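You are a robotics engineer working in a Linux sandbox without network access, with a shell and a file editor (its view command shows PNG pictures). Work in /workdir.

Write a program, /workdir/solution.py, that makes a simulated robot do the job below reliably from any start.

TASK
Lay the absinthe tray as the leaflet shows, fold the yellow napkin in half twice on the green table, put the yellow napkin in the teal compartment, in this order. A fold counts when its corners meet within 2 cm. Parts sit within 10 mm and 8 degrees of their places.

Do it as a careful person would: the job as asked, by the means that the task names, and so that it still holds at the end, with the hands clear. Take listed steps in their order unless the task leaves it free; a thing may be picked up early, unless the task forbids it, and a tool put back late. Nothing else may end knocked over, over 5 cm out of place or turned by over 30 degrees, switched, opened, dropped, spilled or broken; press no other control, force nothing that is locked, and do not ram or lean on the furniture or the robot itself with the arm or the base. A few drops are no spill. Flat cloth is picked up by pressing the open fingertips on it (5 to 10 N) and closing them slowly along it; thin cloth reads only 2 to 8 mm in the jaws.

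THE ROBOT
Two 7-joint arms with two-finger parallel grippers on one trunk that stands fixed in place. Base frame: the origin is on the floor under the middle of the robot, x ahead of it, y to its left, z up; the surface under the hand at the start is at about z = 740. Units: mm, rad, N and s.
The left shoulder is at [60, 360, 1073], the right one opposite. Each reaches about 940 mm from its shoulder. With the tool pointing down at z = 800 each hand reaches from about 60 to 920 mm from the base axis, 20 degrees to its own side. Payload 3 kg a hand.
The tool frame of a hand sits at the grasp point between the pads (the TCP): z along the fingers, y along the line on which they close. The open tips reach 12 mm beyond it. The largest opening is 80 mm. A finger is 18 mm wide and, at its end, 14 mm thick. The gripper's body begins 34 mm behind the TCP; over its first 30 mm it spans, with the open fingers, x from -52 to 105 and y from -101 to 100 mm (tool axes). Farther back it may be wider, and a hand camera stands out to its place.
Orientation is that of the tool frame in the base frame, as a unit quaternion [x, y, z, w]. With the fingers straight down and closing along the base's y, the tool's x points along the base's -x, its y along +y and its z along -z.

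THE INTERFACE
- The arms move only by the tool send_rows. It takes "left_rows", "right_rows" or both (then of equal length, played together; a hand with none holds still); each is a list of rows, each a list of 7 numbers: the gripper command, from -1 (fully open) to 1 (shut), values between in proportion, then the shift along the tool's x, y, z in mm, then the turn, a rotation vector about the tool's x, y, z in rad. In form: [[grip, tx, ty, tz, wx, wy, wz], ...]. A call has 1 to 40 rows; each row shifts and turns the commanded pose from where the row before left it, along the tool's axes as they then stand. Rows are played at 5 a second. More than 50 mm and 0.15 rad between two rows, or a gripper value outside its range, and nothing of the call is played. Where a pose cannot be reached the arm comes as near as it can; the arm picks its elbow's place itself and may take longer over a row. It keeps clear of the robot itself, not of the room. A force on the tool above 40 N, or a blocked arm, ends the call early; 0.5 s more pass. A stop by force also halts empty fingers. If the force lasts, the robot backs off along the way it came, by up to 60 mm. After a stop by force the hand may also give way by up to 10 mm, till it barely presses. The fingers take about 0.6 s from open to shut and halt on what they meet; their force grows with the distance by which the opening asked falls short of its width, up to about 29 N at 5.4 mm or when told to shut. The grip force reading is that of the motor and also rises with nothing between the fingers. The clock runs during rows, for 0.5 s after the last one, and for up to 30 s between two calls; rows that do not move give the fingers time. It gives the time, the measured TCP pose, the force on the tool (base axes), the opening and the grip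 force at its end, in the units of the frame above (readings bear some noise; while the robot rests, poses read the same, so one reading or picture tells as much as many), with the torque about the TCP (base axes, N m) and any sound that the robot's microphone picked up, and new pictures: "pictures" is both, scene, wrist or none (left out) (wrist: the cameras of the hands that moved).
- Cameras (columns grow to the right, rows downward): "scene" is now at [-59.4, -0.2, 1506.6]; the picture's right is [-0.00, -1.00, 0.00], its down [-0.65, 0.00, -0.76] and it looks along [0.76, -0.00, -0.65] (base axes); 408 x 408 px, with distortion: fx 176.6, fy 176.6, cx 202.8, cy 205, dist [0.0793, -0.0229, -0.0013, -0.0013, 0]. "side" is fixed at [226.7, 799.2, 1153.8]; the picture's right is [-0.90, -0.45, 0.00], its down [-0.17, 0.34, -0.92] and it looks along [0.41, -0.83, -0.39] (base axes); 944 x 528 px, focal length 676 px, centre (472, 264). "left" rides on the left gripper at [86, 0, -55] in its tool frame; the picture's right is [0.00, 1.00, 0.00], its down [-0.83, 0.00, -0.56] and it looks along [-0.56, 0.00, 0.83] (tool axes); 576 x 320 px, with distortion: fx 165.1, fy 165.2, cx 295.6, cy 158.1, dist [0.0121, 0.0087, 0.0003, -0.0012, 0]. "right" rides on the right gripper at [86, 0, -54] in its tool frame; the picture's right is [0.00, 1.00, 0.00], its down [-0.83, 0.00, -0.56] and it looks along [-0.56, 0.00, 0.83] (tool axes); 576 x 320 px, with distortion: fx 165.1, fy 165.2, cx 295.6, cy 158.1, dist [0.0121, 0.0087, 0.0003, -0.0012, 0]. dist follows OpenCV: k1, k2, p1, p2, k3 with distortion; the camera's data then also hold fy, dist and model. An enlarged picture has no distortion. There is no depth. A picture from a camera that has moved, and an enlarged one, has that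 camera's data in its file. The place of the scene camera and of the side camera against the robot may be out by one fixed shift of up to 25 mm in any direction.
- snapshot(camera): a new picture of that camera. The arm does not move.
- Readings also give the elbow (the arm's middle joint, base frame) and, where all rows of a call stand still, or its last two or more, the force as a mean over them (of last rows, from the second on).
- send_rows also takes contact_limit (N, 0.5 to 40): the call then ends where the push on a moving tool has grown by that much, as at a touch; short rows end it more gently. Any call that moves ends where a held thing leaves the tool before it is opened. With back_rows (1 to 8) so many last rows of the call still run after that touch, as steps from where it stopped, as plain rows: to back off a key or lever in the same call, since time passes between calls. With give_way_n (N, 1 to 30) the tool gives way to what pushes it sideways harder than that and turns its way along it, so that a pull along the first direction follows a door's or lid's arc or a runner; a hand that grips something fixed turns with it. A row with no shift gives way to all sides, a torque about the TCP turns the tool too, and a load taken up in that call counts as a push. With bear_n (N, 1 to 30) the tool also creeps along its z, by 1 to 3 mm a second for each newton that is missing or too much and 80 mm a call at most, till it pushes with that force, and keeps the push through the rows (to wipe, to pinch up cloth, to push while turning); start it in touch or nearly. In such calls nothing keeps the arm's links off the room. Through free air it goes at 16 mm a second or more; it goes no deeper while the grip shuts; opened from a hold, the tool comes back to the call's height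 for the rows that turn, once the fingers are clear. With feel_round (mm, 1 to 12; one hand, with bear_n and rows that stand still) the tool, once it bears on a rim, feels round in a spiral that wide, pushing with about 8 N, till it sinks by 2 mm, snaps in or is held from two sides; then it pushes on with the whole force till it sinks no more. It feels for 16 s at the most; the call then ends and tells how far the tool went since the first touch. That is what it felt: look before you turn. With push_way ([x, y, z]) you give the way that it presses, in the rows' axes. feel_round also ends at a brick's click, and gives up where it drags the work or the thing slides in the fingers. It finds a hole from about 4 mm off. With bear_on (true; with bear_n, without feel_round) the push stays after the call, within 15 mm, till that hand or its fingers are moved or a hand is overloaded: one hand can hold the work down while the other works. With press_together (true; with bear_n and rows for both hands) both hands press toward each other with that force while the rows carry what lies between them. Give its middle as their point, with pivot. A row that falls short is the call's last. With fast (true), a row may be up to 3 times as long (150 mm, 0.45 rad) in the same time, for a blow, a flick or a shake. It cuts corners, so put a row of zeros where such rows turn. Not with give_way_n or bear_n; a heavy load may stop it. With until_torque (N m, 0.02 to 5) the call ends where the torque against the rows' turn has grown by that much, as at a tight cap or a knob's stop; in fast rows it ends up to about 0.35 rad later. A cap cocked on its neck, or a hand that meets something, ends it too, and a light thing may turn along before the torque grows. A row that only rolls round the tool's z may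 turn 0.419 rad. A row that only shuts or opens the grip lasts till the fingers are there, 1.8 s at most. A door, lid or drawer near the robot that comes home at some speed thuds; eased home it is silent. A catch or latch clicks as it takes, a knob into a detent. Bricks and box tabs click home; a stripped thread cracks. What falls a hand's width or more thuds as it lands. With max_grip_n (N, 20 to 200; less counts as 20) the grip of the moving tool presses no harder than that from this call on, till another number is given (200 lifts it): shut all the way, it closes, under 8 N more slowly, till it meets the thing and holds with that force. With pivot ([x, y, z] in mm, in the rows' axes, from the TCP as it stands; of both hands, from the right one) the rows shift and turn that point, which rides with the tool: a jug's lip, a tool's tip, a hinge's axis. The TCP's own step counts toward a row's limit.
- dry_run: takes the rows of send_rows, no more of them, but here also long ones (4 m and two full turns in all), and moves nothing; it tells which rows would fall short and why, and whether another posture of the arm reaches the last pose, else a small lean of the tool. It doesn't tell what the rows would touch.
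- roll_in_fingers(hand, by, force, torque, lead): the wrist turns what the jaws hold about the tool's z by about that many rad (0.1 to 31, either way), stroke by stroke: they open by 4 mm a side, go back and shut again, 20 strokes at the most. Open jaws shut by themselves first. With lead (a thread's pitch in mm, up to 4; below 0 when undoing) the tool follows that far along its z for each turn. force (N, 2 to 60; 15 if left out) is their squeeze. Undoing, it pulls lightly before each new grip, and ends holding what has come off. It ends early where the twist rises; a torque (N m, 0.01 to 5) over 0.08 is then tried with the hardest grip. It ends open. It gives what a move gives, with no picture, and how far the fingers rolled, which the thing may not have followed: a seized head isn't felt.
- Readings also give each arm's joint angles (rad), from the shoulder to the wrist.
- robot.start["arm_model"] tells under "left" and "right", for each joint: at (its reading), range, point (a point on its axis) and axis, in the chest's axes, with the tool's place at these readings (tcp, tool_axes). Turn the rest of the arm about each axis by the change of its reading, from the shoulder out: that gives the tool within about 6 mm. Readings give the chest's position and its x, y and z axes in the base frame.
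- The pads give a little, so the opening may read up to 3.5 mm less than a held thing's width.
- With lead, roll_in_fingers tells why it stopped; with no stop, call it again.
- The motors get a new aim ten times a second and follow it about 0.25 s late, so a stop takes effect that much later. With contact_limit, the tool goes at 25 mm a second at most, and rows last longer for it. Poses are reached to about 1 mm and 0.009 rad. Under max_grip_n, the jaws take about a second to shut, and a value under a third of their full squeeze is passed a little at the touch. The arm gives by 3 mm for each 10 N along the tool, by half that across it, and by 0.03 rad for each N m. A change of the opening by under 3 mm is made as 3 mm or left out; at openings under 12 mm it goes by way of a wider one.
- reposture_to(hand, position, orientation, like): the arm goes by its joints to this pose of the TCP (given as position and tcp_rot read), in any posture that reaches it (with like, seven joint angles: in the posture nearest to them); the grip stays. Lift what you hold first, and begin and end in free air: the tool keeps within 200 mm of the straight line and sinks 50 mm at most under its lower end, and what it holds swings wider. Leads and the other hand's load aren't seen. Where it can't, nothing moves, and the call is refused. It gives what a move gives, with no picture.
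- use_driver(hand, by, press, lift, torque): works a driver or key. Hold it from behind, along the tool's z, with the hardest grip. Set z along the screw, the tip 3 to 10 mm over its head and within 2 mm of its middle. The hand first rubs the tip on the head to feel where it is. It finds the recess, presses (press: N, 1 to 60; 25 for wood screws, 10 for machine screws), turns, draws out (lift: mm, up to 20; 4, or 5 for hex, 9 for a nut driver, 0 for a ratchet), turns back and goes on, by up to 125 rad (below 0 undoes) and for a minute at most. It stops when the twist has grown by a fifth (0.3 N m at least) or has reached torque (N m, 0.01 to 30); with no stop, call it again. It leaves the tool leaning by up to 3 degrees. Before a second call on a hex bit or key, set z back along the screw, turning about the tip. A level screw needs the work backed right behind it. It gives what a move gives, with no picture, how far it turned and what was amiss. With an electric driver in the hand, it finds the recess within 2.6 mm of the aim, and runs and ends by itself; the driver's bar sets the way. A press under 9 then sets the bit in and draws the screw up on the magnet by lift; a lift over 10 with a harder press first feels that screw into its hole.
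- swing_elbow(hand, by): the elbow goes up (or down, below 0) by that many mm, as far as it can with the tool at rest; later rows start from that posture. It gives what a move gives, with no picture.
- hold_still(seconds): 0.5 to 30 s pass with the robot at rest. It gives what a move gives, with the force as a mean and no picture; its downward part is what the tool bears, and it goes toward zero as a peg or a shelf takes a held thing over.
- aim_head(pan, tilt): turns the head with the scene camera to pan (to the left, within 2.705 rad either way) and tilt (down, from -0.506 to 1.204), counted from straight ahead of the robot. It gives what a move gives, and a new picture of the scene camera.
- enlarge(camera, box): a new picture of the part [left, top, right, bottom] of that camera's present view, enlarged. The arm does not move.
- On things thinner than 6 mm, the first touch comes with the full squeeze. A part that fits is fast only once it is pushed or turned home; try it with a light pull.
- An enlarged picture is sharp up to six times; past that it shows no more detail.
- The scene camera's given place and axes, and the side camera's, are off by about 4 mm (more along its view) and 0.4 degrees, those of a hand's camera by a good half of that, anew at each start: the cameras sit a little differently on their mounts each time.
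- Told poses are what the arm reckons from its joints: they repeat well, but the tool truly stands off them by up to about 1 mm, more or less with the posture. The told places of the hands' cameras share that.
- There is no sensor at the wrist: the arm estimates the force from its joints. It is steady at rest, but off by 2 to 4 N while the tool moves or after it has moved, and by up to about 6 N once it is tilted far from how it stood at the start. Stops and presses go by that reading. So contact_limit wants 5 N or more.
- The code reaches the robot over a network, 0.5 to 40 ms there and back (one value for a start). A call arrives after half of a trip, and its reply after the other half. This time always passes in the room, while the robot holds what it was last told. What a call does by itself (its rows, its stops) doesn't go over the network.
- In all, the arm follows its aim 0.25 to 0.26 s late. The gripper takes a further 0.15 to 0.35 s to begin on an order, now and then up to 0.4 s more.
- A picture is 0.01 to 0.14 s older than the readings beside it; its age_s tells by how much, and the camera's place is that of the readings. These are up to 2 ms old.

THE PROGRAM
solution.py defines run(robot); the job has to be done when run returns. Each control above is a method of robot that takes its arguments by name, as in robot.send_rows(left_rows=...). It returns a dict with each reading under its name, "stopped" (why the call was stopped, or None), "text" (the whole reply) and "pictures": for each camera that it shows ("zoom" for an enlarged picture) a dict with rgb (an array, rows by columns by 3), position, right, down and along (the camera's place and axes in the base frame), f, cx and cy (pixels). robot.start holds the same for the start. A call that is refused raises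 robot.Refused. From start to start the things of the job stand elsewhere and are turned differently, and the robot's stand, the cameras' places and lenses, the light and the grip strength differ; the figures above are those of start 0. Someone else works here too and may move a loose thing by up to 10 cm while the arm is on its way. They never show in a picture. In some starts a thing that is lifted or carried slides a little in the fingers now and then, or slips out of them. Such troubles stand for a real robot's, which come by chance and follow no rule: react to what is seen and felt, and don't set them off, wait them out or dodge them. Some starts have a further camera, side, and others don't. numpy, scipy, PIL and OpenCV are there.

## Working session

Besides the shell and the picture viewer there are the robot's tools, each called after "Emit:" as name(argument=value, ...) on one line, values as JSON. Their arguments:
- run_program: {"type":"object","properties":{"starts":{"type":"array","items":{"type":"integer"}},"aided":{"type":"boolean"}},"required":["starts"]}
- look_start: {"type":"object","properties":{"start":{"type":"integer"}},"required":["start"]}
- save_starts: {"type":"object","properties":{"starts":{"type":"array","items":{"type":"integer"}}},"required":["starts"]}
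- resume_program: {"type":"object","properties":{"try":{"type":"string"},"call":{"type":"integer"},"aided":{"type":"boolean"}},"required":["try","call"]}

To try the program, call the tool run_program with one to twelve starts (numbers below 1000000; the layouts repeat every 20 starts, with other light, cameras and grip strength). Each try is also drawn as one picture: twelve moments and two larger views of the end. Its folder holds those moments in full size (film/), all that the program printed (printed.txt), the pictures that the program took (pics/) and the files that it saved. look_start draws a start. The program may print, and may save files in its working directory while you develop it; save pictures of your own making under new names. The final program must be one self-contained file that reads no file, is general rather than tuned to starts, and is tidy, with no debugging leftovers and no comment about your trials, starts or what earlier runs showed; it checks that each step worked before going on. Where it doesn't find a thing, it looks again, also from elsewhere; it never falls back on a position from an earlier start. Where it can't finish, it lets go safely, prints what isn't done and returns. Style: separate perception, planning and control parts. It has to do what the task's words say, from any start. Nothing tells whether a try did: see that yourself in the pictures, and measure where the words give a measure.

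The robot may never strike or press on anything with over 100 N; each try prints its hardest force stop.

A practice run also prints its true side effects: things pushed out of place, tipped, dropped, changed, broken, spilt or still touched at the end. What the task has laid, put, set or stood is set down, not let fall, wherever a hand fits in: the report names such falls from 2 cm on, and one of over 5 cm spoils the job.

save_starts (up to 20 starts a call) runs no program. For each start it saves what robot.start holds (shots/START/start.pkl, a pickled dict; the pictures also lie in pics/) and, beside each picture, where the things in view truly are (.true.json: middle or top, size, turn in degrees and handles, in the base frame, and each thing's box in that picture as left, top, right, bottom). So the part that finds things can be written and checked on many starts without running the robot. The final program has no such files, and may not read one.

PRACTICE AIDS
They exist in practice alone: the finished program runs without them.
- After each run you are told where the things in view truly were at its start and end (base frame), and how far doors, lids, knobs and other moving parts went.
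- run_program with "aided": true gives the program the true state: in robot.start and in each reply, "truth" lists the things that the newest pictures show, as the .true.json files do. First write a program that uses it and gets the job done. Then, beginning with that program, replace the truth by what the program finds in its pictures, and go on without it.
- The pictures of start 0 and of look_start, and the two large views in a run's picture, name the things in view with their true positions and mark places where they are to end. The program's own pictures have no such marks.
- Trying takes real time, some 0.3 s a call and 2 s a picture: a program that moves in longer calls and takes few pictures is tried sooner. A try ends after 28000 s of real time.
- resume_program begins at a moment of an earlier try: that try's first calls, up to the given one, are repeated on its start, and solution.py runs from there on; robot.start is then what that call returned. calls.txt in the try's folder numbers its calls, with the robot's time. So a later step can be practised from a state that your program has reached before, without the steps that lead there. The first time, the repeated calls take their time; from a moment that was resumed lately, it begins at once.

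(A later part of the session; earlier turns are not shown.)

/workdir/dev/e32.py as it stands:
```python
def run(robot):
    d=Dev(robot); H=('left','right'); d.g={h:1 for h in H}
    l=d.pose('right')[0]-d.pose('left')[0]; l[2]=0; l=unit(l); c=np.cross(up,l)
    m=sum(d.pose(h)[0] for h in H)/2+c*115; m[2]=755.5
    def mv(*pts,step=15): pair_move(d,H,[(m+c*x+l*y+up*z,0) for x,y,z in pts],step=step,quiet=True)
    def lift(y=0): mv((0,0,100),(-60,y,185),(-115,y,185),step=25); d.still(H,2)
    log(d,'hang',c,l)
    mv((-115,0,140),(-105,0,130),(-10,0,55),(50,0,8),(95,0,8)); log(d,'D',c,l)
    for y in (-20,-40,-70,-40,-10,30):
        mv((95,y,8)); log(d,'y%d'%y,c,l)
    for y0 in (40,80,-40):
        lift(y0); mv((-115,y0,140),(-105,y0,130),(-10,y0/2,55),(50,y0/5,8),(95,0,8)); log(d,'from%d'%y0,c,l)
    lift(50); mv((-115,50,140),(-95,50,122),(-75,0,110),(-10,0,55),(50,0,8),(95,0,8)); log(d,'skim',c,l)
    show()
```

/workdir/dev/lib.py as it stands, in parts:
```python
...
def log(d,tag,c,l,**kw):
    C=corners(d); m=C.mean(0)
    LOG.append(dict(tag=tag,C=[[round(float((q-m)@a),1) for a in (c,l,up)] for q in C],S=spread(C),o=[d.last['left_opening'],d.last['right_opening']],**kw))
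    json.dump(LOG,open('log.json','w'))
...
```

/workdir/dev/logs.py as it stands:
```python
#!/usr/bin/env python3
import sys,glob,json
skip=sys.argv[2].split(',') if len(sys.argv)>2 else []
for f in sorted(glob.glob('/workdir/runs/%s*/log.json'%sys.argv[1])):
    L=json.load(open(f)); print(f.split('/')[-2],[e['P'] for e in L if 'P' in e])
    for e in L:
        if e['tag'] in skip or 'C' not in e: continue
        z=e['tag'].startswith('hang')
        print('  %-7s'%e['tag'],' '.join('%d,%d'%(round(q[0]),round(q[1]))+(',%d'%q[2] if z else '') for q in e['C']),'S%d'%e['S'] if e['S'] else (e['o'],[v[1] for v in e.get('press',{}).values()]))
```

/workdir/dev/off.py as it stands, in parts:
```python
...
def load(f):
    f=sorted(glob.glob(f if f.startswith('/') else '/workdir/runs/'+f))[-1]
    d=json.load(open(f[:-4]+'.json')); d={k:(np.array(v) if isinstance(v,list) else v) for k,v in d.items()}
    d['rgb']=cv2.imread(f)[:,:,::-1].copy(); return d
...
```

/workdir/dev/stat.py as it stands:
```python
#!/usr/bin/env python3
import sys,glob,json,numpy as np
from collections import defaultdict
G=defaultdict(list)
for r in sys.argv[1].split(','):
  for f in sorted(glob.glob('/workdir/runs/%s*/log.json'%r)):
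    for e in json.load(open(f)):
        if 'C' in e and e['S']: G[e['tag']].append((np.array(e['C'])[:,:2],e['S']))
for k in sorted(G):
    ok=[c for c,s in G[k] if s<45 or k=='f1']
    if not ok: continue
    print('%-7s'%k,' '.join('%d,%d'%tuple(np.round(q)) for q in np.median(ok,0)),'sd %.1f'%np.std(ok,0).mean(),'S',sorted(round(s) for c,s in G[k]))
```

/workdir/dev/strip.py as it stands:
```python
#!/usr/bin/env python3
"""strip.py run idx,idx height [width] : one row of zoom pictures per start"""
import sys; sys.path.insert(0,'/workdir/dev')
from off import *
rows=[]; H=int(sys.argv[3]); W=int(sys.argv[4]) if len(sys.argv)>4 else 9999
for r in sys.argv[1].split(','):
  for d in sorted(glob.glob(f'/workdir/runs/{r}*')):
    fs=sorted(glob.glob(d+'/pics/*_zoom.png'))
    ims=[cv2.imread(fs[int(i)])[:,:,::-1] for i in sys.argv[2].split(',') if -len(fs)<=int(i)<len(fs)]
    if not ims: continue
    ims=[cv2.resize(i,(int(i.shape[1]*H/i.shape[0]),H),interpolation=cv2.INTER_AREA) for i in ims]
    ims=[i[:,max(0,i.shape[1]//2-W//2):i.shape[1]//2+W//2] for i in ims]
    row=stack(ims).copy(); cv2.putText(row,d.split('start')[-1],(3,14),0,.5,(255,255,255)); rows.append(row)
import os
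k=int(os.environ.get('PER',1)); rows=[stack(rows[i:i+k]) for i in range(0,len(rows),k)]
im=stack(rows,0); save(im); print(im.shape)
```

Emit:
run_program(starts=[4,24,44,64,84,104,124,144,164], aided=true)

```text
start 4: the program ran to its end; ended at 138 s after 79 calls; force stops 0; side effects: none; picture: runs/054_start4/film.png
truly, at the start (base frame, mm): walnut serving tray middle [656.0, -367.0, 751.0], turned -104.0 degrees; corked water carafe middle [804.0, 340.0, 794.0], turned -155.0 degrees; green-rimmed saucer middle [481.0, 226.0, 749.0], turned 16.0 degrees; absinthe glass middle [694.0, 286.0, 803.0], turned -21.0 degrees; slotted spoon middle [551.0, 387.0, 760.0], turned 178.0 degrees; sugar cube middle [593.0, 309.0, 748.0], turned 170.0 degrees; yellow napkin middle [616.0, 4.0, 740.0], its own corners [[453.0, 154.0, 741.0], [466.0, -148.0, 741.0], [770.0, -140.0, 741.0], [756.0, 162.0, 741.0]], 100% lying open; green table top [770.0, 0.0, 740.0], turned -90.0 degrees; teal compartment top [592.0, -351.0, 746.0], turned -104.0 degrees; spoon rest middle [570.0, 386.0, 749.0], turned -92.0 degrees; leaflet middle [883.0, 65.0, 873.0], turned -88.0 degrees
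truly, at the end (base frame, mm): walnut serving tray middle [656.0, -367.0, 751.0], turned -104.0 degrees; corked water carafe middle [804.0, 340.0, 794.0], turned -155.0 degrees; green-rimmed saucer middle [481.0, 226.0, 749.0], turned 16.0 degrees; absinthe glass middle [694.0, 286.0, 803.0], turned -21.0 degrees; slotted spoon middle [551.0, 387.0, 760.0], turned 178.0 degrees; sugar cube middle [593.0, 309.0, 748.0], turned 170.0 degrees; yellow napkin middle [606.0, -344.0, 751.0], its own corners [[550.0, -266.0, 747.0], [541.0, -277.0, 749.0], [545.0, -278.0, 748.0], [543.0, -282.0, 748.0]], 27% lying open; green table top [770.0, 0.0, 740.0], turned -90.0 degrees; teal compartment top [592.0, -351.0, 746.0], turned -104.0 degrees; spoon rest middle [570.0, 386.0, 749.0], turned -92.0 degrees

start 24: the program ran to its end; ended at 136 s after 79 calls; force stops 0; side effects: none; picture: runs/054_start24/film.png
truly, at the start (base frame, mm): walnut serving tray middle [656.0, -367.0, 751.0], turned -104.0 degrees; corked water carafe middle [804.0, 340.0, 794.0], turned -155.0 degrees; green-rimmed saucer middle [481.0, 226.0, 749.0], turned 16.0 degrees; absinthe glass middle [694.0, 286.0, 803.0], turned -21.0 degrees; slotted spoon middle [551.0, 387.0, 760.0], turned 178.0 degrees; sugar cube middle [593.0, 308.0, 748.0], turned 170.0 degrees; yellow napkin middle [616.0, 4.0, 740.0], its own corners [[453.0, 154.0, 741.0], [466.0, -148.0, 741.0], [770.0, -141.0, 741.0], [756.0, 162.0, 741.0]], 100% lying open; green table top [770.0, 0.0, 740.0], turned -90.0 degrees; teal compartment top [591.0, -351.0, 746.0], turned -104.0 degrees; spoon rest middle [570.0, 386.0, 749.0], turned -92.0 degrees; leaflet middle [883.0, 65.0, 873.0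], turned -88.0 degrees
truly, at the end (base frame, mm): walnut serving tray middle [656.0, -367.0, 751.0], turned -104.0 degrees; corked water carafe middle [804.0, 340.0, 794.0], turned -155.0 degrees; green-rimmed saucer middle [481.0, 226.0, 749.0], turned 16.0 degrees; absinthe glass middle [694.0, 286.0, 803.0], turned -21.0 degrees; slotted spoon middle [551.0, 387.0, 760.0], turned 178.0 degrees; sugar cube middle [593.0, 308.0, 748.0], turned 170.0 degrees; yellow napkin middle [630.0, -373.0, 760.0], its own corners [[613.0, -346.0, 762.0], [559.0, -281.0, 763.0], [560.0, -284.0, 759.0], [608.0, -363.0, 761.0]], 27% lying open; green table top [770.0, 0.0, 740.0], turned -90.0 degrees; teal compartment top [591.0, -351.0, 746.0], turned -104.0 degrees; spoon rest middle [570.0, 386.0, 749.0], turned -92.0 degrees

start 44: the program ran to its end; ended at 143 s after 79 calls; force stops 0; side effects: none; picture: runs/054_start44/film.png
truly, at the start (base frame, mm): walnut serving tray middle [656.0, -367.0, 751.0], turned -104.0 degrees; corked water carafe middle [804.0, 340.0, 794.0], turned -155.0 degrees; green-rimmed saucer middle [481.0, 226.0, 749.0], turned 16.0 degrees; absinthe glass middle [694.0, 286.0, 803.0], turned -21.0 degrees; slotted spoon middle [551.0, 387.0, 760.0], turned 178.0 degrees; sugar cube middle [593.0, 308.0, 748.0], turned 170.0 degrees; yellow napkin middle [616.0, 4.0, 740.0], its own corners [[453.0, 154.0, 741.0], [466.0, -148.0, 741.0], [770.0, -141.0, 741.0], [756.0, 162.0, 741.0]], 100% lying open; green table top [770.0, 0.0, 740.0], turned -90.0 degrees; teal compartment top [591.0, -351.0, 746.0], turned -104.0 degrees; spoon rest middle [570.0, 386.0, 749.0], turned -92.0 degrees
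truly, at the end (base frame, mm): walnut serving tray middle [656.0, -367.0, 751.0], turned -104.0 degrees; corked water carafe middle [804.0, 340.0, 794.0], turned -155.0 degrees; green-rimmed saucer middle [481.0, 226.0, 749.0], turned 16.0 degrees; absinthe glass middle [694.0, 286.0, 803.0], turned -21.0 degrees; slotted spoon middle [551.0, 387.0, 760.0], turned 178.0 degrees; sugar cube middle [593.0, 308.0, 748.0], turned 170.0 degrees; yellow napkin middle [628.0, -369.0, 757.0], its own corners [[747.0, -315.0, 747.0], [559.0, -282.0, 768.0], [559.0, -285.0, 762.0], [720.0, -312.0, 759.0]], 32% lying open; green table top [770.0, 0.0, 740.0], turned -90.0 degrees; teal compartment top [591.0, -351.0, 746.0], turned -104.0 degrees; spoon rest middle [570.0, 386.0, 749.0], turned -92.0 degrees

start 64: the program ran to its end; ended at 138 s after 79 calls; force stops 0; side effects: none; picture: runs/054_start64/film.png
truly, at the start (base frame, mm): walnut serving tray middle [656.0, -367.0, 751.0], turned -104.0 degrees; corked water carafe middle [804.0, 340.0, 794.0], turned -155.0 degrees; green-rimmed saucer middle [481.0, 226.0, 749.0], turned 16.0 degrees; absinthe glass middle [694.0, 286.0, 803.0], turned -21.0 degrees; slotted spoon middle [551.0, 387.0, 760.0], turned 178.0 degrees; sugar cube middle [593.0, 308.0, 748.0], turned 170.0 degrees; yellow napkin middle [616.0, 4.0, 740.0], its own corners [[453.0, 154.0, 741.0], [466.0, -148.0, 741.0], [770.0, -141.0, 741.0], [756.0, 162.0, 741.0]], 100% lying open; green table top [770.0, 0.0, 740.0], turned -90.0 degrees; teal compartment top [591.0, -351.0, 746.0], turned -104.0 degrees; spoon rest middle [570.0, 386.0, 749.0], turned -92.0 degrees; leaflet middle [883.0, 65.0, 873.0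], turned -88.0 degrees
truly, at the end (base frame, mm): walnut serving tray middle [656.0, -367.0, 751.0], turned -104.0 degrees; corked water carafe middle [804.0, 340.0, 794.0], turned -155.0 degrees; green-rimmed saucer middle [481.0, 226.0, 749.0], turned 16.0 degrees; absinthe glass middle [694.0, 286.0, 803.0], turned -21.0 degrees; slotted spoon middle [551.0, 387.0, 760.0], turned 178.0 degrees; sugar cube middle [593.0, 308.0, 748.0], turned 170.0 degrees; yellow napkin middle [623.0, -368.0, 756.0], its own corners [[629.0, -326.0, 747.0], [550.0, -267.0, 750.0], [551.0, -264.0, 747.0], [624.0, -349.0, 748.0]], 32% lying open; green table top [770.0, 0.0, 740.0], turned -90.0 degrees; teal compartment top [591.0, -351.0, 746.0], turned -104.0 degrees; spoon rest middle [570.0, 386.0, 749.0], turned -92.0 degrees

start 84: the program ran to its end; ended at 135 s after 79 calls; force stops 0; side effects: none; picture: runs/054_start84/film.png
truly, at the start (base frame, mm): walnut serving tray middle [656.0, -367.0, 751.0], turned -104.0 degrees; corked water carafe middle [804.0, 340.0, 794.0], turned -155.0 degrees; green-rimmed saucer middle [481.0, 226.0, 749.0], turned 16.0 degrees; absinthe glass middle [694.0, 286.0, 803.0], turned -21.0 degrees; slotted spoon middle [551.0, 387.0, 760.0], turned 178.0 degrees; sugar cube middle [593.0, 308.0, 748.0], turned 170.0 degrees; yellow napkin middle [616.0, 4.0, 740.0], its own corners [[453.0, 154.0, 741.0], [466.0, -148.0, 741.0], [770.0, -141.0, 741.0], [756.0, 162.0, 741.0]], 100% lying open; green table top [770.0, 0.0, 740.0], turned -90.0 degrees; teal compartment top [591.0, -351.0, 746.0], turned -104.0 degrees; spoon rest middle [570.0, 386.0, 749.0], turned -92.0 degrees; leaflet middle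 [883.0, 65.0, 873.0], turned -88.0 degrees
truly, at the end (base frame, mm): walnut serving tray middle [656.0, -367.0, 751.0], turned -104.0 degrees; corked water carafe middle [804.0, 340.0, 794.0], turned -155.0 degrees; green-rimmed saucer middle [481.0, 226.0, 749.0], turned 16.0 degrees; absinthe glass middle [694.0, 286.0, 803.0], turned -21.0 degrees; slotted spoon middle [551.0, 387.0, 760.0], turned 178.0 degrees; sugar cube middle [593.0, 308.0, 748.0], turned 170.0 degrees; yellow napkin middle [627.0, -373.0, 759.0], its own corners [[749.0, -317.0, 747.0], [555.0, -276.0, 764.0], [557.0, -282.0, 759.0], [708.0, -318.0, 760.0]], 33% lying open; green table top [770.0, 0.0, 740.0], turned -90.0 degrees; teal compartment top [591.0, -351.0, 746.0], turned -104.0 degrees; spoon rest middle [570.0, 386.0, 749.0], turned -92.0 degrees

start 104: the program ran to its end; ended at 143 s after 79 calls; force stops 0; side effects: none; picture: runs/054_start104/film.png
truly, at the start (base frame, mm): walnut serving tray middle [656.0, -367.0, 751.0], turned -104.0 degrees; corked water carafe middle [804.0, 340.0, 794.0], turned -155.0 degrees; green-rimmed saucer middle [481.0, 226.0, 749.0], turned 16.0 degrees; absinthe glass middle [694.0, 286.0, 803.0], turned -21.0 degrees; slotted spoon middle [551.0, 387.0, 760.0], turned 178.0 degrees; sugar cube middle [593.0, 308.0, 748.0], turned 170.0 degrees; yellow napkin middle [616.0, 4.0, 740.0], its own corners [[453.0, 154.0, 741.0], [466.0, -148.0, 741.0], [770.0, -141.0, 741.0], [756.0, 162.0, 741.0]], 100% lying open; green table top [770.0, 0.0, 740.0], turned -90.0 degrees; teal compartment top [591.0, -351.0, 746.0], turned -104.0 degrees; leaflet middle [883.0, 65.0, 873.0], turned -88.0 degrees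; spoon rest middle [570.0, 386.0, 749.0], turned -92.0 degrees
truly, at the end (base frame, mm): walnut serving tray middle [656.0, -367.0, 751.0], turned -104.0 degrees; corked water carafe middle [804.0, 340.0, 794.0], turned -155.0 degrees; green-rimmed saucer middle [481.0, 226.0, 749.0], turned 16.0 degrees; absinthe glass middle [694.0, 286.0, 803.0], turned -21.0 degrees; slotted spoon middle [551.0, 387.0, 760.0], turned 178.0 degrees; sugar cube middle [593.0, 308.0, 748.0], turned 170.0 degrees; yellow napkin middle [591.0, -357.0, 749.0], its own corners [[552.0, -270.0, 747.0], [542.0, -281.0, 749.0], [544.0, -286.0, 749.0], [545.0, -282.0, 747.0]], 28% lying open; green table top [770.0, 0.0, 740.0], turned -90.0 degrees; teal compartment top [591.0, -351.0, 746.0], turned -104.0 degrees; spoon rest middle [570.0, 386.0, 749.0], turned -92.0 degrees

start 124: the program ran to its end; ended at 138 s after 79 calls; force stops 0; side effects: none; picture: runs/054_start124/film.png
truly, at the start (base frame, mm): walnut serving tray middle [656.0, -367.0, 751.0], turned -104.0 degrees; corked water carafe middle [804.0, 340.0, 794.0], turned -155.0 degrees; green-rimmed saucer middle [481.0, 226.0, 749.0], turned 16.0 degrees; absinthe glass middle [694.0, 286.0, 803.0], turned -21.0 degrees; slotted spoon middle [551.0, 387.0, 760.0], turned 178.0 degrees; sugar cube middle [593.0, 308.0, 748.0], turned 170.0 degrees; yellow napkin middle [616.0, 4.0, 740.0], its own corners [[453.0, 154.0, 741.0], [466.0, -148.0, 741.0], [770.0, -141.0, 741.0], [756.0, 162.0, 741.0]], 100% lying open; green table top [770.0, 0.0, 740.0], turned -90.0 degrees; teal compartment top [591.0, -351.0, 746.0], turned -104.0 degrees; spoon rest middle [570.0, 386.0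, 749.0], turned -92.0 degrees
truly, at the end (base frame, mm): walnut serving tray middle [656.0, -367.0, 751.0], turned -104.0 degrees; corked water carafe middle [804.0, 340.0, 794.0], turned -155.0 degrees; green-rimmed saucer middle [481.0, 226.0, 749.0], turned 16.0 degrees; absinthe glass middle [694.0, 286.0, 803.0], turned -21.0 degrees; slotted spoon middle [551.0, 387.0, 760.0], turned 178.0 degrees; sugar cube middle [593.0, 308.0, 748.0], turned 170.0 degrees; yellow napkin middle [587.0, -357.0, 750.0], its own corners [[553.0, -272.0, 747.0], [550.0, -271.0, 750.0], [549.0, -270.0, 748.0], [548.0, -286.0, 748.0]], 27% lying open; green table top [770.0, 0.0, 740.0], turned -90.0 degrees; teal compartment top [591.0, -351.0, 746.0], turned -104.0 degrees; spoon rest middle [570.0, 386.0, 749.0], turned -92.0 degrees

start 144: the program ran to its end; ended at 127 s after 79 calls; force stops 0; side effects: none; picture: runs/054_start144/film.png
truly, at the start (base frame, mm): walnut serving tray middle [656.0, -367.0, 751.0], turned -104.0 degrees; corked water carafe middle [804.0, 340.0, 794.0], turned -155.0 degrees; green-rimmed saucer middle [481.0, 226.0, 749.0], turned 16.0 degrees; absinthe glass middle [694.0, 286.0, 803.0], turned -21.0 degrees; slotted spoon middle [551.0, 387.0, 760.0], turned 178.0 degrees; sugar cube middle [593.0, 308.0, 748.0], turned 170.0 degrees; yellow napkin middle [616.0, 4.0, 740.0], its own corners [[453.0, 154.0, 741.0], [466.0, -148.0, 741.0], [770.0, -141.0, 741.0], [756.0, 162.0, 741.0]], 100% lying open; green table top [770.0, 0.0, 740.0], turned -90.0 degrees; teal compartment top [591.0, -351.0, 746.0], turned -104.0 degrees; spoon rest middle [570.0, 386.0, 749.0], turned -92.0 degrees; leaflet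 middle [883.0, 65.0, 873.0], turned -88.0 degrees
truly, at the end (base frame, mm): walnut serving tray middle [656.0, -367.0, 751.0], turned -104.0 degrees; corked water carafe middle [804.0, 340.0, 794.0], turned -155.0 degrees; green-rimmed saucer middle [481.0, 226.0, 749.0], turned 16.0 degrees; absinthe glass middle [694.0, 286.0, 803.0], turned -21.0 degrees; slotted spoon middle [551.0, 387.0, 760.0], turned 178.0 degrees; sugar cube middle [593.0, 308.0, 748.0], turned 170.0 degrees; yellow napkin middle [625.0, -367.0, 757.0], its own corners [[741.0, -325.0, 747.0], [553.0, -279.0, 762.0], [555.0, -279.0, 757.0], [725.0, -325.0, 756.0]], 30% lying open; green table top [770.0, 0.0, 740.0], turned -90.0 degrees; teal compartment top [591.0, -351.0, 746.0], turned -104.0 degrees; spoon rest middle [570.0, 386.0, 749.0], turned -92.0 degrees

start 164: the program ran to its end; ended at 140 s after 79 calls; force stops 0; side effects: none; picture: runs/054_start164/film.png
truly, at the start (base frame, mm): walnut serving tray middle [656.0, -367.0, 751.0], turned -104.0 degrees; corked water carafe middle [804.0, 340.0, 794.0], turned -155.0 degrees; green-rimmed saucer middle [481.0, 226.0, 749.0], turned 16.0 degrees; absinthe glass middle [694.0, 286.0, 803.0], turned -21.0 degrees; slotted spoon middle [551.0, 387.0, 760.0], turned 178.0 degrees; sugar cube middle [593.0, 308.0, 748.0], turned 170.0 degrees; yellow napkin middle [616.0, 4.0, 740.0], its own corners [[453.0, 154.0, 741.0], [466.0, -148.0, 741.0], [770.0, -141.0, 741.0], [756.0, 162.0, 741.0]], 100% lying open; green table top [770.0, 0.0, 740.0], turned -90.0 degrees; teal compartment top [591.0, -351.0, 746.0], turned -104.0 degrees; spoon rest middle [570.0, 386.0, 749.0], turned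 -92.0 degrees
truly, at the end (base frame, mm): walnut serving tray middle [656.0, -367.0, 751.0], turned -104.0 degrees; corked water carafe middle [804.0, 340.0, 794.0], turned -155.0 degrees; green-rimmed saucer middle [481.0, 226.0, 749.0], turned 16.0 degrees; absinthe glass middle [694.0, 286.0, 803.0], turned -21.0 degrees; slotted spoon middle [551.0, 387.0, 760.0], turned 178.0 degrees; sugar cube middle [593.0, 308.0, 748.0], turned 170.0 degrees; yellow napkin middle [620.0, -369.0, 756.0], its own corners [[654.0, -321.0, 748.0], [553.0, -269.0, 748.0], [558.0, -269.0, 747.0], [647.0, -328.0, 748.0]], 33% lying open; green table top [770.0, 0.0, 740.0], turned -90.0 degrees; teal compartment top [591.0, -351.0, 746.0], turned -104.0 degrees; spoon rest middle [570.0, 386.0, 749.0], turned -92.0 degrees
```

```bash
cd /workdir; python3 dev/logs.py 054 shut,f1,lay,down,hangX | cut -c1-170; dev/strip.py 054 -16,-15,-10,-9,-8,-1 200 300
```

```text
054_start104 [1, [[3.0, 2.0, 1.0], [179.0, 147.0, 116.0], 211], [-14.0, 21.0, 1.0], 3.4, 2.8, [-5.0, 4.0]]
  free    3,-7 -3,-2 0,4 0,5 S12
  push    4,-6 -3,-2 -1,4 -1,4 S11
  clamp   6,-6 -2,-1 -2,4 -2,4 S13
  in      11,-2 -4,-2 -6,3 -2,1 S18
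054_start124 [2, [[3.0, 1.0, 2.0], [175.0, 144.0, 106.0], 211], [-16.0, 19.0, 1.0], 2.9, 2.5, [-3.0, 7.0]]
  free    4,2 -6,-9 -3,-5 4,12 S22
  push    4,4 -4,-11 -2,-6 2,13 S24
  clamp   5,4 -2,-8 -2,-6 -1,10 S22
  in      4,0 3,-3 3,-4 -9,6 S16
054_start144 [4, [[2.0, 1.0, 1.0], [171.0, 139.0, 107.0], 205], [-11.0, -0.0, 3.0], 2.0, 2.0, [-31.0, -20.0]]
  free    5,-2 -3,-4 -1,-2 0,8 S14
  push    6,-2 -3,-4 -2,-3 -1,9 S15
  clamp   0,-7 -1,-1 2,1 -1,7 S22
  in      53,85 -48,-80 -46,-79 41,74 S194
054_start164 [0, [[-3.0, -5.0, -3.0], [174.0, 147.0, 111.0], 205], [-8.0, -2.0, 2.0], 1.9, 1.9, [-30.0, -15.0]]
  free    4,0 -4,-5 0,-3 1,8 S14
  push    4,0 -4,-5 -1,-3 1,8 S14
  clamp   -2,-9 3,2 4,5 -5,2 S24
  in      19,53 -16,-55 -12,-51 9,53 S113
054_start24 [3, [[-4.0, -2.0, 0.0], [158.0, 120.0, 89.0], 195], [-5.0, -4.0, 1.0], 2.0, 2.0, [-38.0, -21.0]]
  free    4,3 -5,-10 -2,-7 4,14 S26
  push    4,3 -6,-10 -3,-7 4,14 S26
  clamp   -1,-4 -1,-4 2,-1 -1,8 S25
  in      0,39 8,-45 7,-42 -15,48 S95
054_start4 [8, [[-1.0, -0.0, 1.0], [169.0, 138.0, 104.0], 206], [-13.0, 0.0, 1.0], 2.5, 2.3, [-1.0, -16.0]]
  free    6,-5 -6,-3 -1,0 1,7 S13
  push    7,-4 -6,-3 -2,0 1,7 S13
  clamp   8,-3 -6,-3 -2,0 -1,5 S17
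  in      11,-3 -4,-2 -1,2 -6,3 S17
054_start44 [7, [[-1.0, -4.0, -4.0], [174.0, 144.0, 108.0], 202], [-9.0, -2.0, 3.0], 2.0, 1.7, [-34.0, -22.0]]
  free    4,0 -1,-6 -2,-3 0,9 S16
  push    4,0 -2,-6 -2,-2 0,8 S16
  clamp   -1,-5 1,-3 3,3 -4,5 S20
  in      60,83 -50,-73 -52,-71 43,62 S192
054_start64 [5, [[-0.0, -4.0, -1.0], [159.0, 131.0, 95.0], 202], [-15.0, 13.0, 0.0], 2.7, 2.3, [-31.0, -18.0]]
  free    7,4 -7,-8 -5,-8 5,13 S24
  push    7,5 -7,-9 -4,-9 4,13 S24
  clamp   4,1 -4,-3 0,-6 0,8 S24
  in      11,46 -3,-52 0,-53 -8,59 S112
054_start84 [6, [[-1.0, -5.0, -4.0], [174.0, 145.0, 106.0], 201], [-10.0, 0.0, 1.0], 4.2, 2.1, [-37.0, -19.0]]
  free    5,-3 -3,-8 -3,-3 1,13 S20
  push    5,-2 -3,-7 -3,-3 1,13 S20
  clamp   1,-7 2,-2 3,2 -6,7 S23
  in      62,89 -46,-77 -49,-72 32,60 S199
(1800, 1600, 3)
```

View /tmp/m.png

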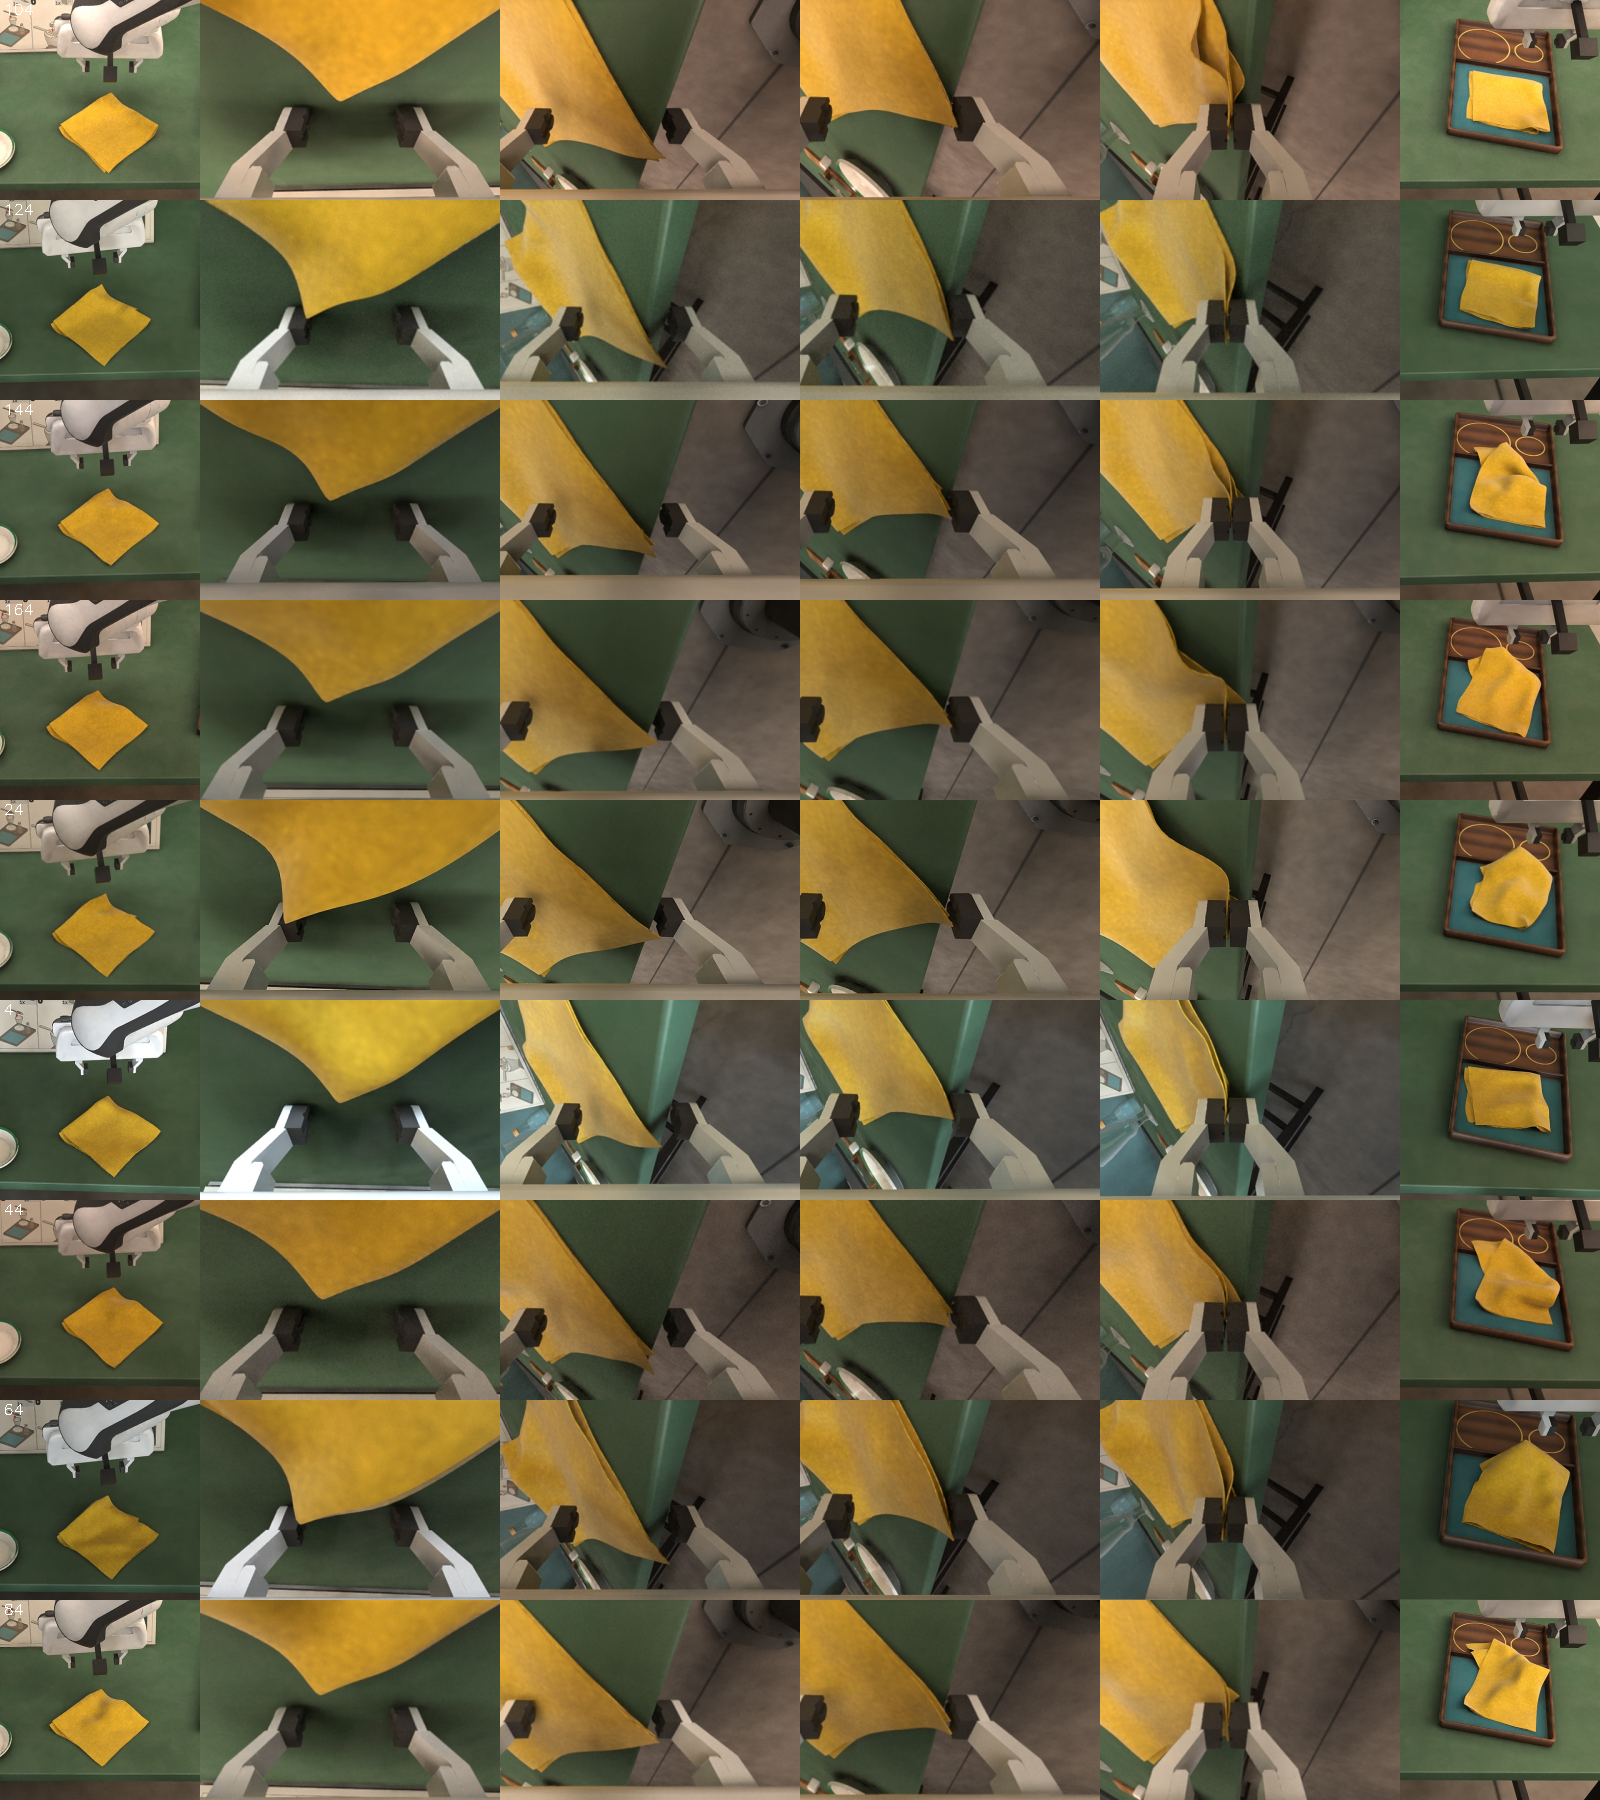

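```bash
cd /workdir; cat > dev/f2.py <<'E'
#!/usr/bin/env python3
import sys,glob,json,numpy as np
for r in sys.argv[1].split(','):
  rows=[]
  for f in sorted(glob.glob('/workdir/runs/%s*/log.json'%r)):
    L=json.load(open(f)); g=lambda t:[e for e in L if e['tag']==t]
    v=g('f1')[0].get('P'); s=g('shut')[0]; out='%s v%s o%s sh %s'%(f.split('/')[-2].replace('start',''),v,s['o'],' '.join('%d,%d'%tuple(q) for q in s['C']))
    for e in L:
        if e['tag'].startswith(('hang0','lay','free')):
            C=np.array(e['C']); d=(C[0]+C[3]-C[1]-C[2])/2; n=(C[0]+C[1]-C[2]-C[3])/2
            out+=' | %s LR %d,%d%s NF %d S%d'%(e['tag'],d[0],d[1],',z%d'%d[2] if 'hang' in e['tag'] else '',n[1],e['S'])
    rows.append((v,out))
  for v,o in sorted(rows,key=lambda r:str(r[0]).zfill(3)): print(o)
E
chmod +x dev/f2.py; dev/f2.py 050,052,054
```

```text
050_164 v0 o[3.0, 2.7] sh -31,-17 26,-2 28,-5 -30,-16 | hang0 LR 11,-9,z-1 NF -4 S17 | free LR 4,1 NF -9 S11
050_204 v1 o[3.6, 2.8] sh -28,-12 30,-5 31,-9 -32,-14 | hang0 LR 12,-9,z-1 NF -4 S17 | free LR 6,3 NF -5 S11
050_224 v2 o[3.5, 3.5] sh -30,-15 28,-4 29,-7 -31,-15 | hang0 LR 8,-7,z-1 NF -6 S15 | free LR 4,-3 NF -7 S13
050_144 v3 o[3.4, 2.8] sh -29,-13 29,-6 31,-10 -30,-13 | hang0 LR 15,-9,z-1 NF 0 S20 | free LR 5,1 NF -3 S10
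050_184 v4 o[4.7, 2.8] sh -26,-11 31,-8 33,-11 -29,-12 | hang0 LR 10,-8,z0 NF -6 S16 | free LR 9,-3 NF -8 S16
050_104 v5 o[3.3, 2.2] sh -28,-14 29,-3 30,-5 -29,-13 | hang0 LR 18,-2,z-3 NF -1 S23 | free LR 3,12 NF -5 S18
050_64 v6 o[3.0, 2.7] sh -30,-18 26,0 27,-4 -34,-18 | hang0 LR 10,-9,z-2 NF -4 S16 | free LR 3,-1 NF -6 S10
050_84 v7 o[3.6, 2.9] sh -29,-16 28,-3 29,-6 -30,-15 | hang0 LR 8,-9,z-1 NF -5 S15 | free LR 3,3 NF -6 S10
050_44 v8 o[3.2, 2.6] sh -28,-13 31,-8 33,-9 -29,-12 | hang0 LR 15,-10,z-1 NF -1 S21 | free LR 7,2 NF -3 S11
050_4 v9 o[3.2, 2.5] sh -29,-13 30,-5 32,-9 -32,-15 | hang0 LR 13,-10,z-1 NF -2 S19 | free LR 5,10 NF -5 S17
050_124 v10 o[3.6, 2.9] sh -29,-14 29,-5 30,-8 -30,-14 | hang0 LR 15,-10,z-2 NF -2 S21 | free LR 7,-1 NF -4 S11
050_24 v11 o[3.9, 3.1] sh -29,-15 28,-5 31,-7 -32,-14 | hang0 LR 10,-9,z0 NF -3 S17 | free LR 4,2 NF -5 S9
052_64 v0 o[3.0, 2.7] sh -32,-17 26,0 27,-4 -35,-17 | lay LR 6,0 NF -5 S11 | free LR 6,1 NF -5 S11
052_24 v1 o[3.5, 2.7] sh -32,-22 28,-2 28,-5 -32,-20 | lay LR 5,-4 NF -8 S15 | free LR 6,-2 NF -7 S14
052_4 v2 o[3.8, 2.5] sh -27,-13 31,-8 33,-11 -33,-14 | lay LR 7,-3 NF -6 S14 | free LR 7,-3 NF -6 S15
052_44 v3 o[2.9, 2.6] sh -27,-13 28,-4 30,-7 -29,-13 | lay LR 16,0 NF -19 S32 | free LR 16,0 NF -19 S32
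054_164 v0 o[3.4, 2.7] sh -29,-18 28,-2 30,-5 -31,-16 | lay LR 5,7 NF -5 S14 | free LR 4,8 NF -5 S14
054_104 v1 o[3.5, 3.9] sh -29,-17 28,-3 28,-4 -31,-15 | lay LR 3,-2 NF -8 S11 | free LR 2,-2 NF -9 S12
054_124 v2 o[3.2, 2.9] sh -29,-15 28,-6 31,-9 -29,-13 | lay LR 7,13 NF -7 S22 | free LR 8,13 NF -6 S22
054_24 v3 o[3.9, 3.1] sh -29,-15 28,-5 31,-7 -32,-14 | lay LR 7,17 NF -6 S25 | free LR 7,17 NF -7 S26
054_144 v4 o[3.4, 2.5] sh -30,-14 28,-4 31,-7 -30,-14 | lay LR 4,6 NF -5 S14 | free LR 4,6 NF -6 S14
054_64 v5 o[3.0, 2.7] sh -32,-17 26,0 27,-4 -35,-17 | lay LR 12,15 NF -4 S23 | free LR 12,16 NF -4 S24
054_84 v6 o[4.0, 2.9] sh -28,-13 31,-5 31,-8 -31,-13 | lay LR 6,10 NF -10 S20 | free LR 6,10 NF -10 S20
054_44 v7 o[2.9, 2.6] sh -27,-13 28,-4 30,-7 -29,-13 | lay LR 3,8 NF -7 S17 | free LR 3,8 NF -6 S16
054_4 v8 o[3.2, 2.5] sh -29,-17 28,-2 28,-5 -32,-17 | lay LR 6,3 NF -8 S13 | free LR 7,2 NF -7 S13
```

```bash
cd /workdir; for r in $(ls runs | cut -c1-3 | uniq | sed -n 26,50p); do o=$(python3 dev/stat.py $r 2>/dev/null | grep -E "^(lay)" | cut -c1-130); [ -n "$o" ] && echo "== $r $(grep -h -o "variant('[a-z0-9]*')" runs/${r}_*/solution.py 2>/dev/null | sort -u | head -1)" && echo "$o"; done; tail -n 6 dev/e31.py dev/e32.py
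```

```text
== 029 variant('e22')
lay+1   13,-10 -5,2 -6,4 0,5 sd 4.0 S [12, 16, 17, 19, 22, 29, 30, 31, 33, 33, 49, 108]
== 030 variant('e23')
lay     7,-7 -6,0 -3,3 3,3 sd 4.0 S [13, 14, 14, 17, 17, 18, 18, 20, 31, 38, 40, 306]
== 031 variant('e24')
lay     7,-7 -6,-1 -4,5 0,4 sd 3.7 S [12, 14, 14, 15, 18, 21, 22, 24, 26, 28, 32, 33]
== 032 variant('e25')
lay     9,-9 -6,0 -4,2 3,5 sd 4.0 S [12, 15, 16, 17, 19, 40]
== 045 variant('e30')
layA    7,-9 -5,3 -3,4 0,1 sd 2.8 S [9, 10, 12, 14, 14, 15, 20, 21, 22, 27, 34, 37]
layB    7,-9 -5,3 -3,5 0,0 sd 2.4 S [10, 14, 16, 16, 18, 18, 18, 20, 23, 23, 25, 25]
layC    6,-9 -5,4 -3,5 0,1 sd 2.3 S [10, 12, 14, 15, 17, 18, 21, 21, 22, 22, 23, 23]
layD    6,-7 -5,3 -3,5 1,1 sd 1.9 S [10, 12, 15, 15, 16, 16, 16, 17, 18, 19, 23, 23]
layE    10,-7 -10,2 -4,4 3,2 sd 3.7 S [13, 14, 14, 15, 17, 20, 23, 30, 32, 33, 33, 34]
layF    7,-9 -6,3 -3,5 1,1 sd 2.3 S [11, 14, 14, 14, 17, 18, 18, 20, 20, 22, 25, 27]
== 049 variant('e33')
lay0_110 7,3 -4,-7 -3,0 0,7 sd 1.9 S [15, 15, 16, 21]
lay0_60 5,-4 -3,-5 -2,3 0,5 sd 3.3 S [12, 13, 16, 31]
lay0_80 6,0 -4,-4 -2,0 0,5 sd 2.1 S [9, 12, 15, 25]
lay1_0  7,-7 -4,0 -3,7 0,0 sd 1.6 S [10, 16, 16, 17, 17, 18, 19, 22]
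lay1_60 6,-3 -4,-6 -3,3 2,6 sd 2.7 S [10, 16, 17, 26]
lay2_0  7,-7 -4,1 -3,7 0,-1 sd 1.4 S [10, 14, 15, 16, 17, 18, 19, 19]
lay2_60 5,-3 -4,-5 -3,3 2,6 sd 2.7 S [8, 16, 16, 26]
==> dev/e31.py <==
def run(robot):
    d=Dev(robot); v=variant('e31'); sgn=[-1,1][v%2]; dist=30
    tip,g=side_tip(d,sgn); n=np.cross(up,g); log(d,'start',g,n)
    P=pinch_at(d,tip-g*dist,n,80,3,753,cam=-g)
    log(d,'clamp',g,n,P=P); air6(d,g,205-dist); show()

==> dev/e32.py <==
    for y in (-20,-40,-70,-40,-10,30):
        mv((95,y,8)); log(d,'y%d'%y,c,l)
    for y0 in (40,80,-40):
        lift(y0); mv((-115,y0,140),(-105,y0,130),(-10,y0/2,55),(50,y0/5,8),(95,0,8)); log(d,'from%d'%y0,c,l)
    lift(50); mv((-115,50,140),(-95,50,122),(-75,0,110),(-10,0,55),(50,0,8),(95,0,8)); log(d,'skim',c,l)
    show()
```

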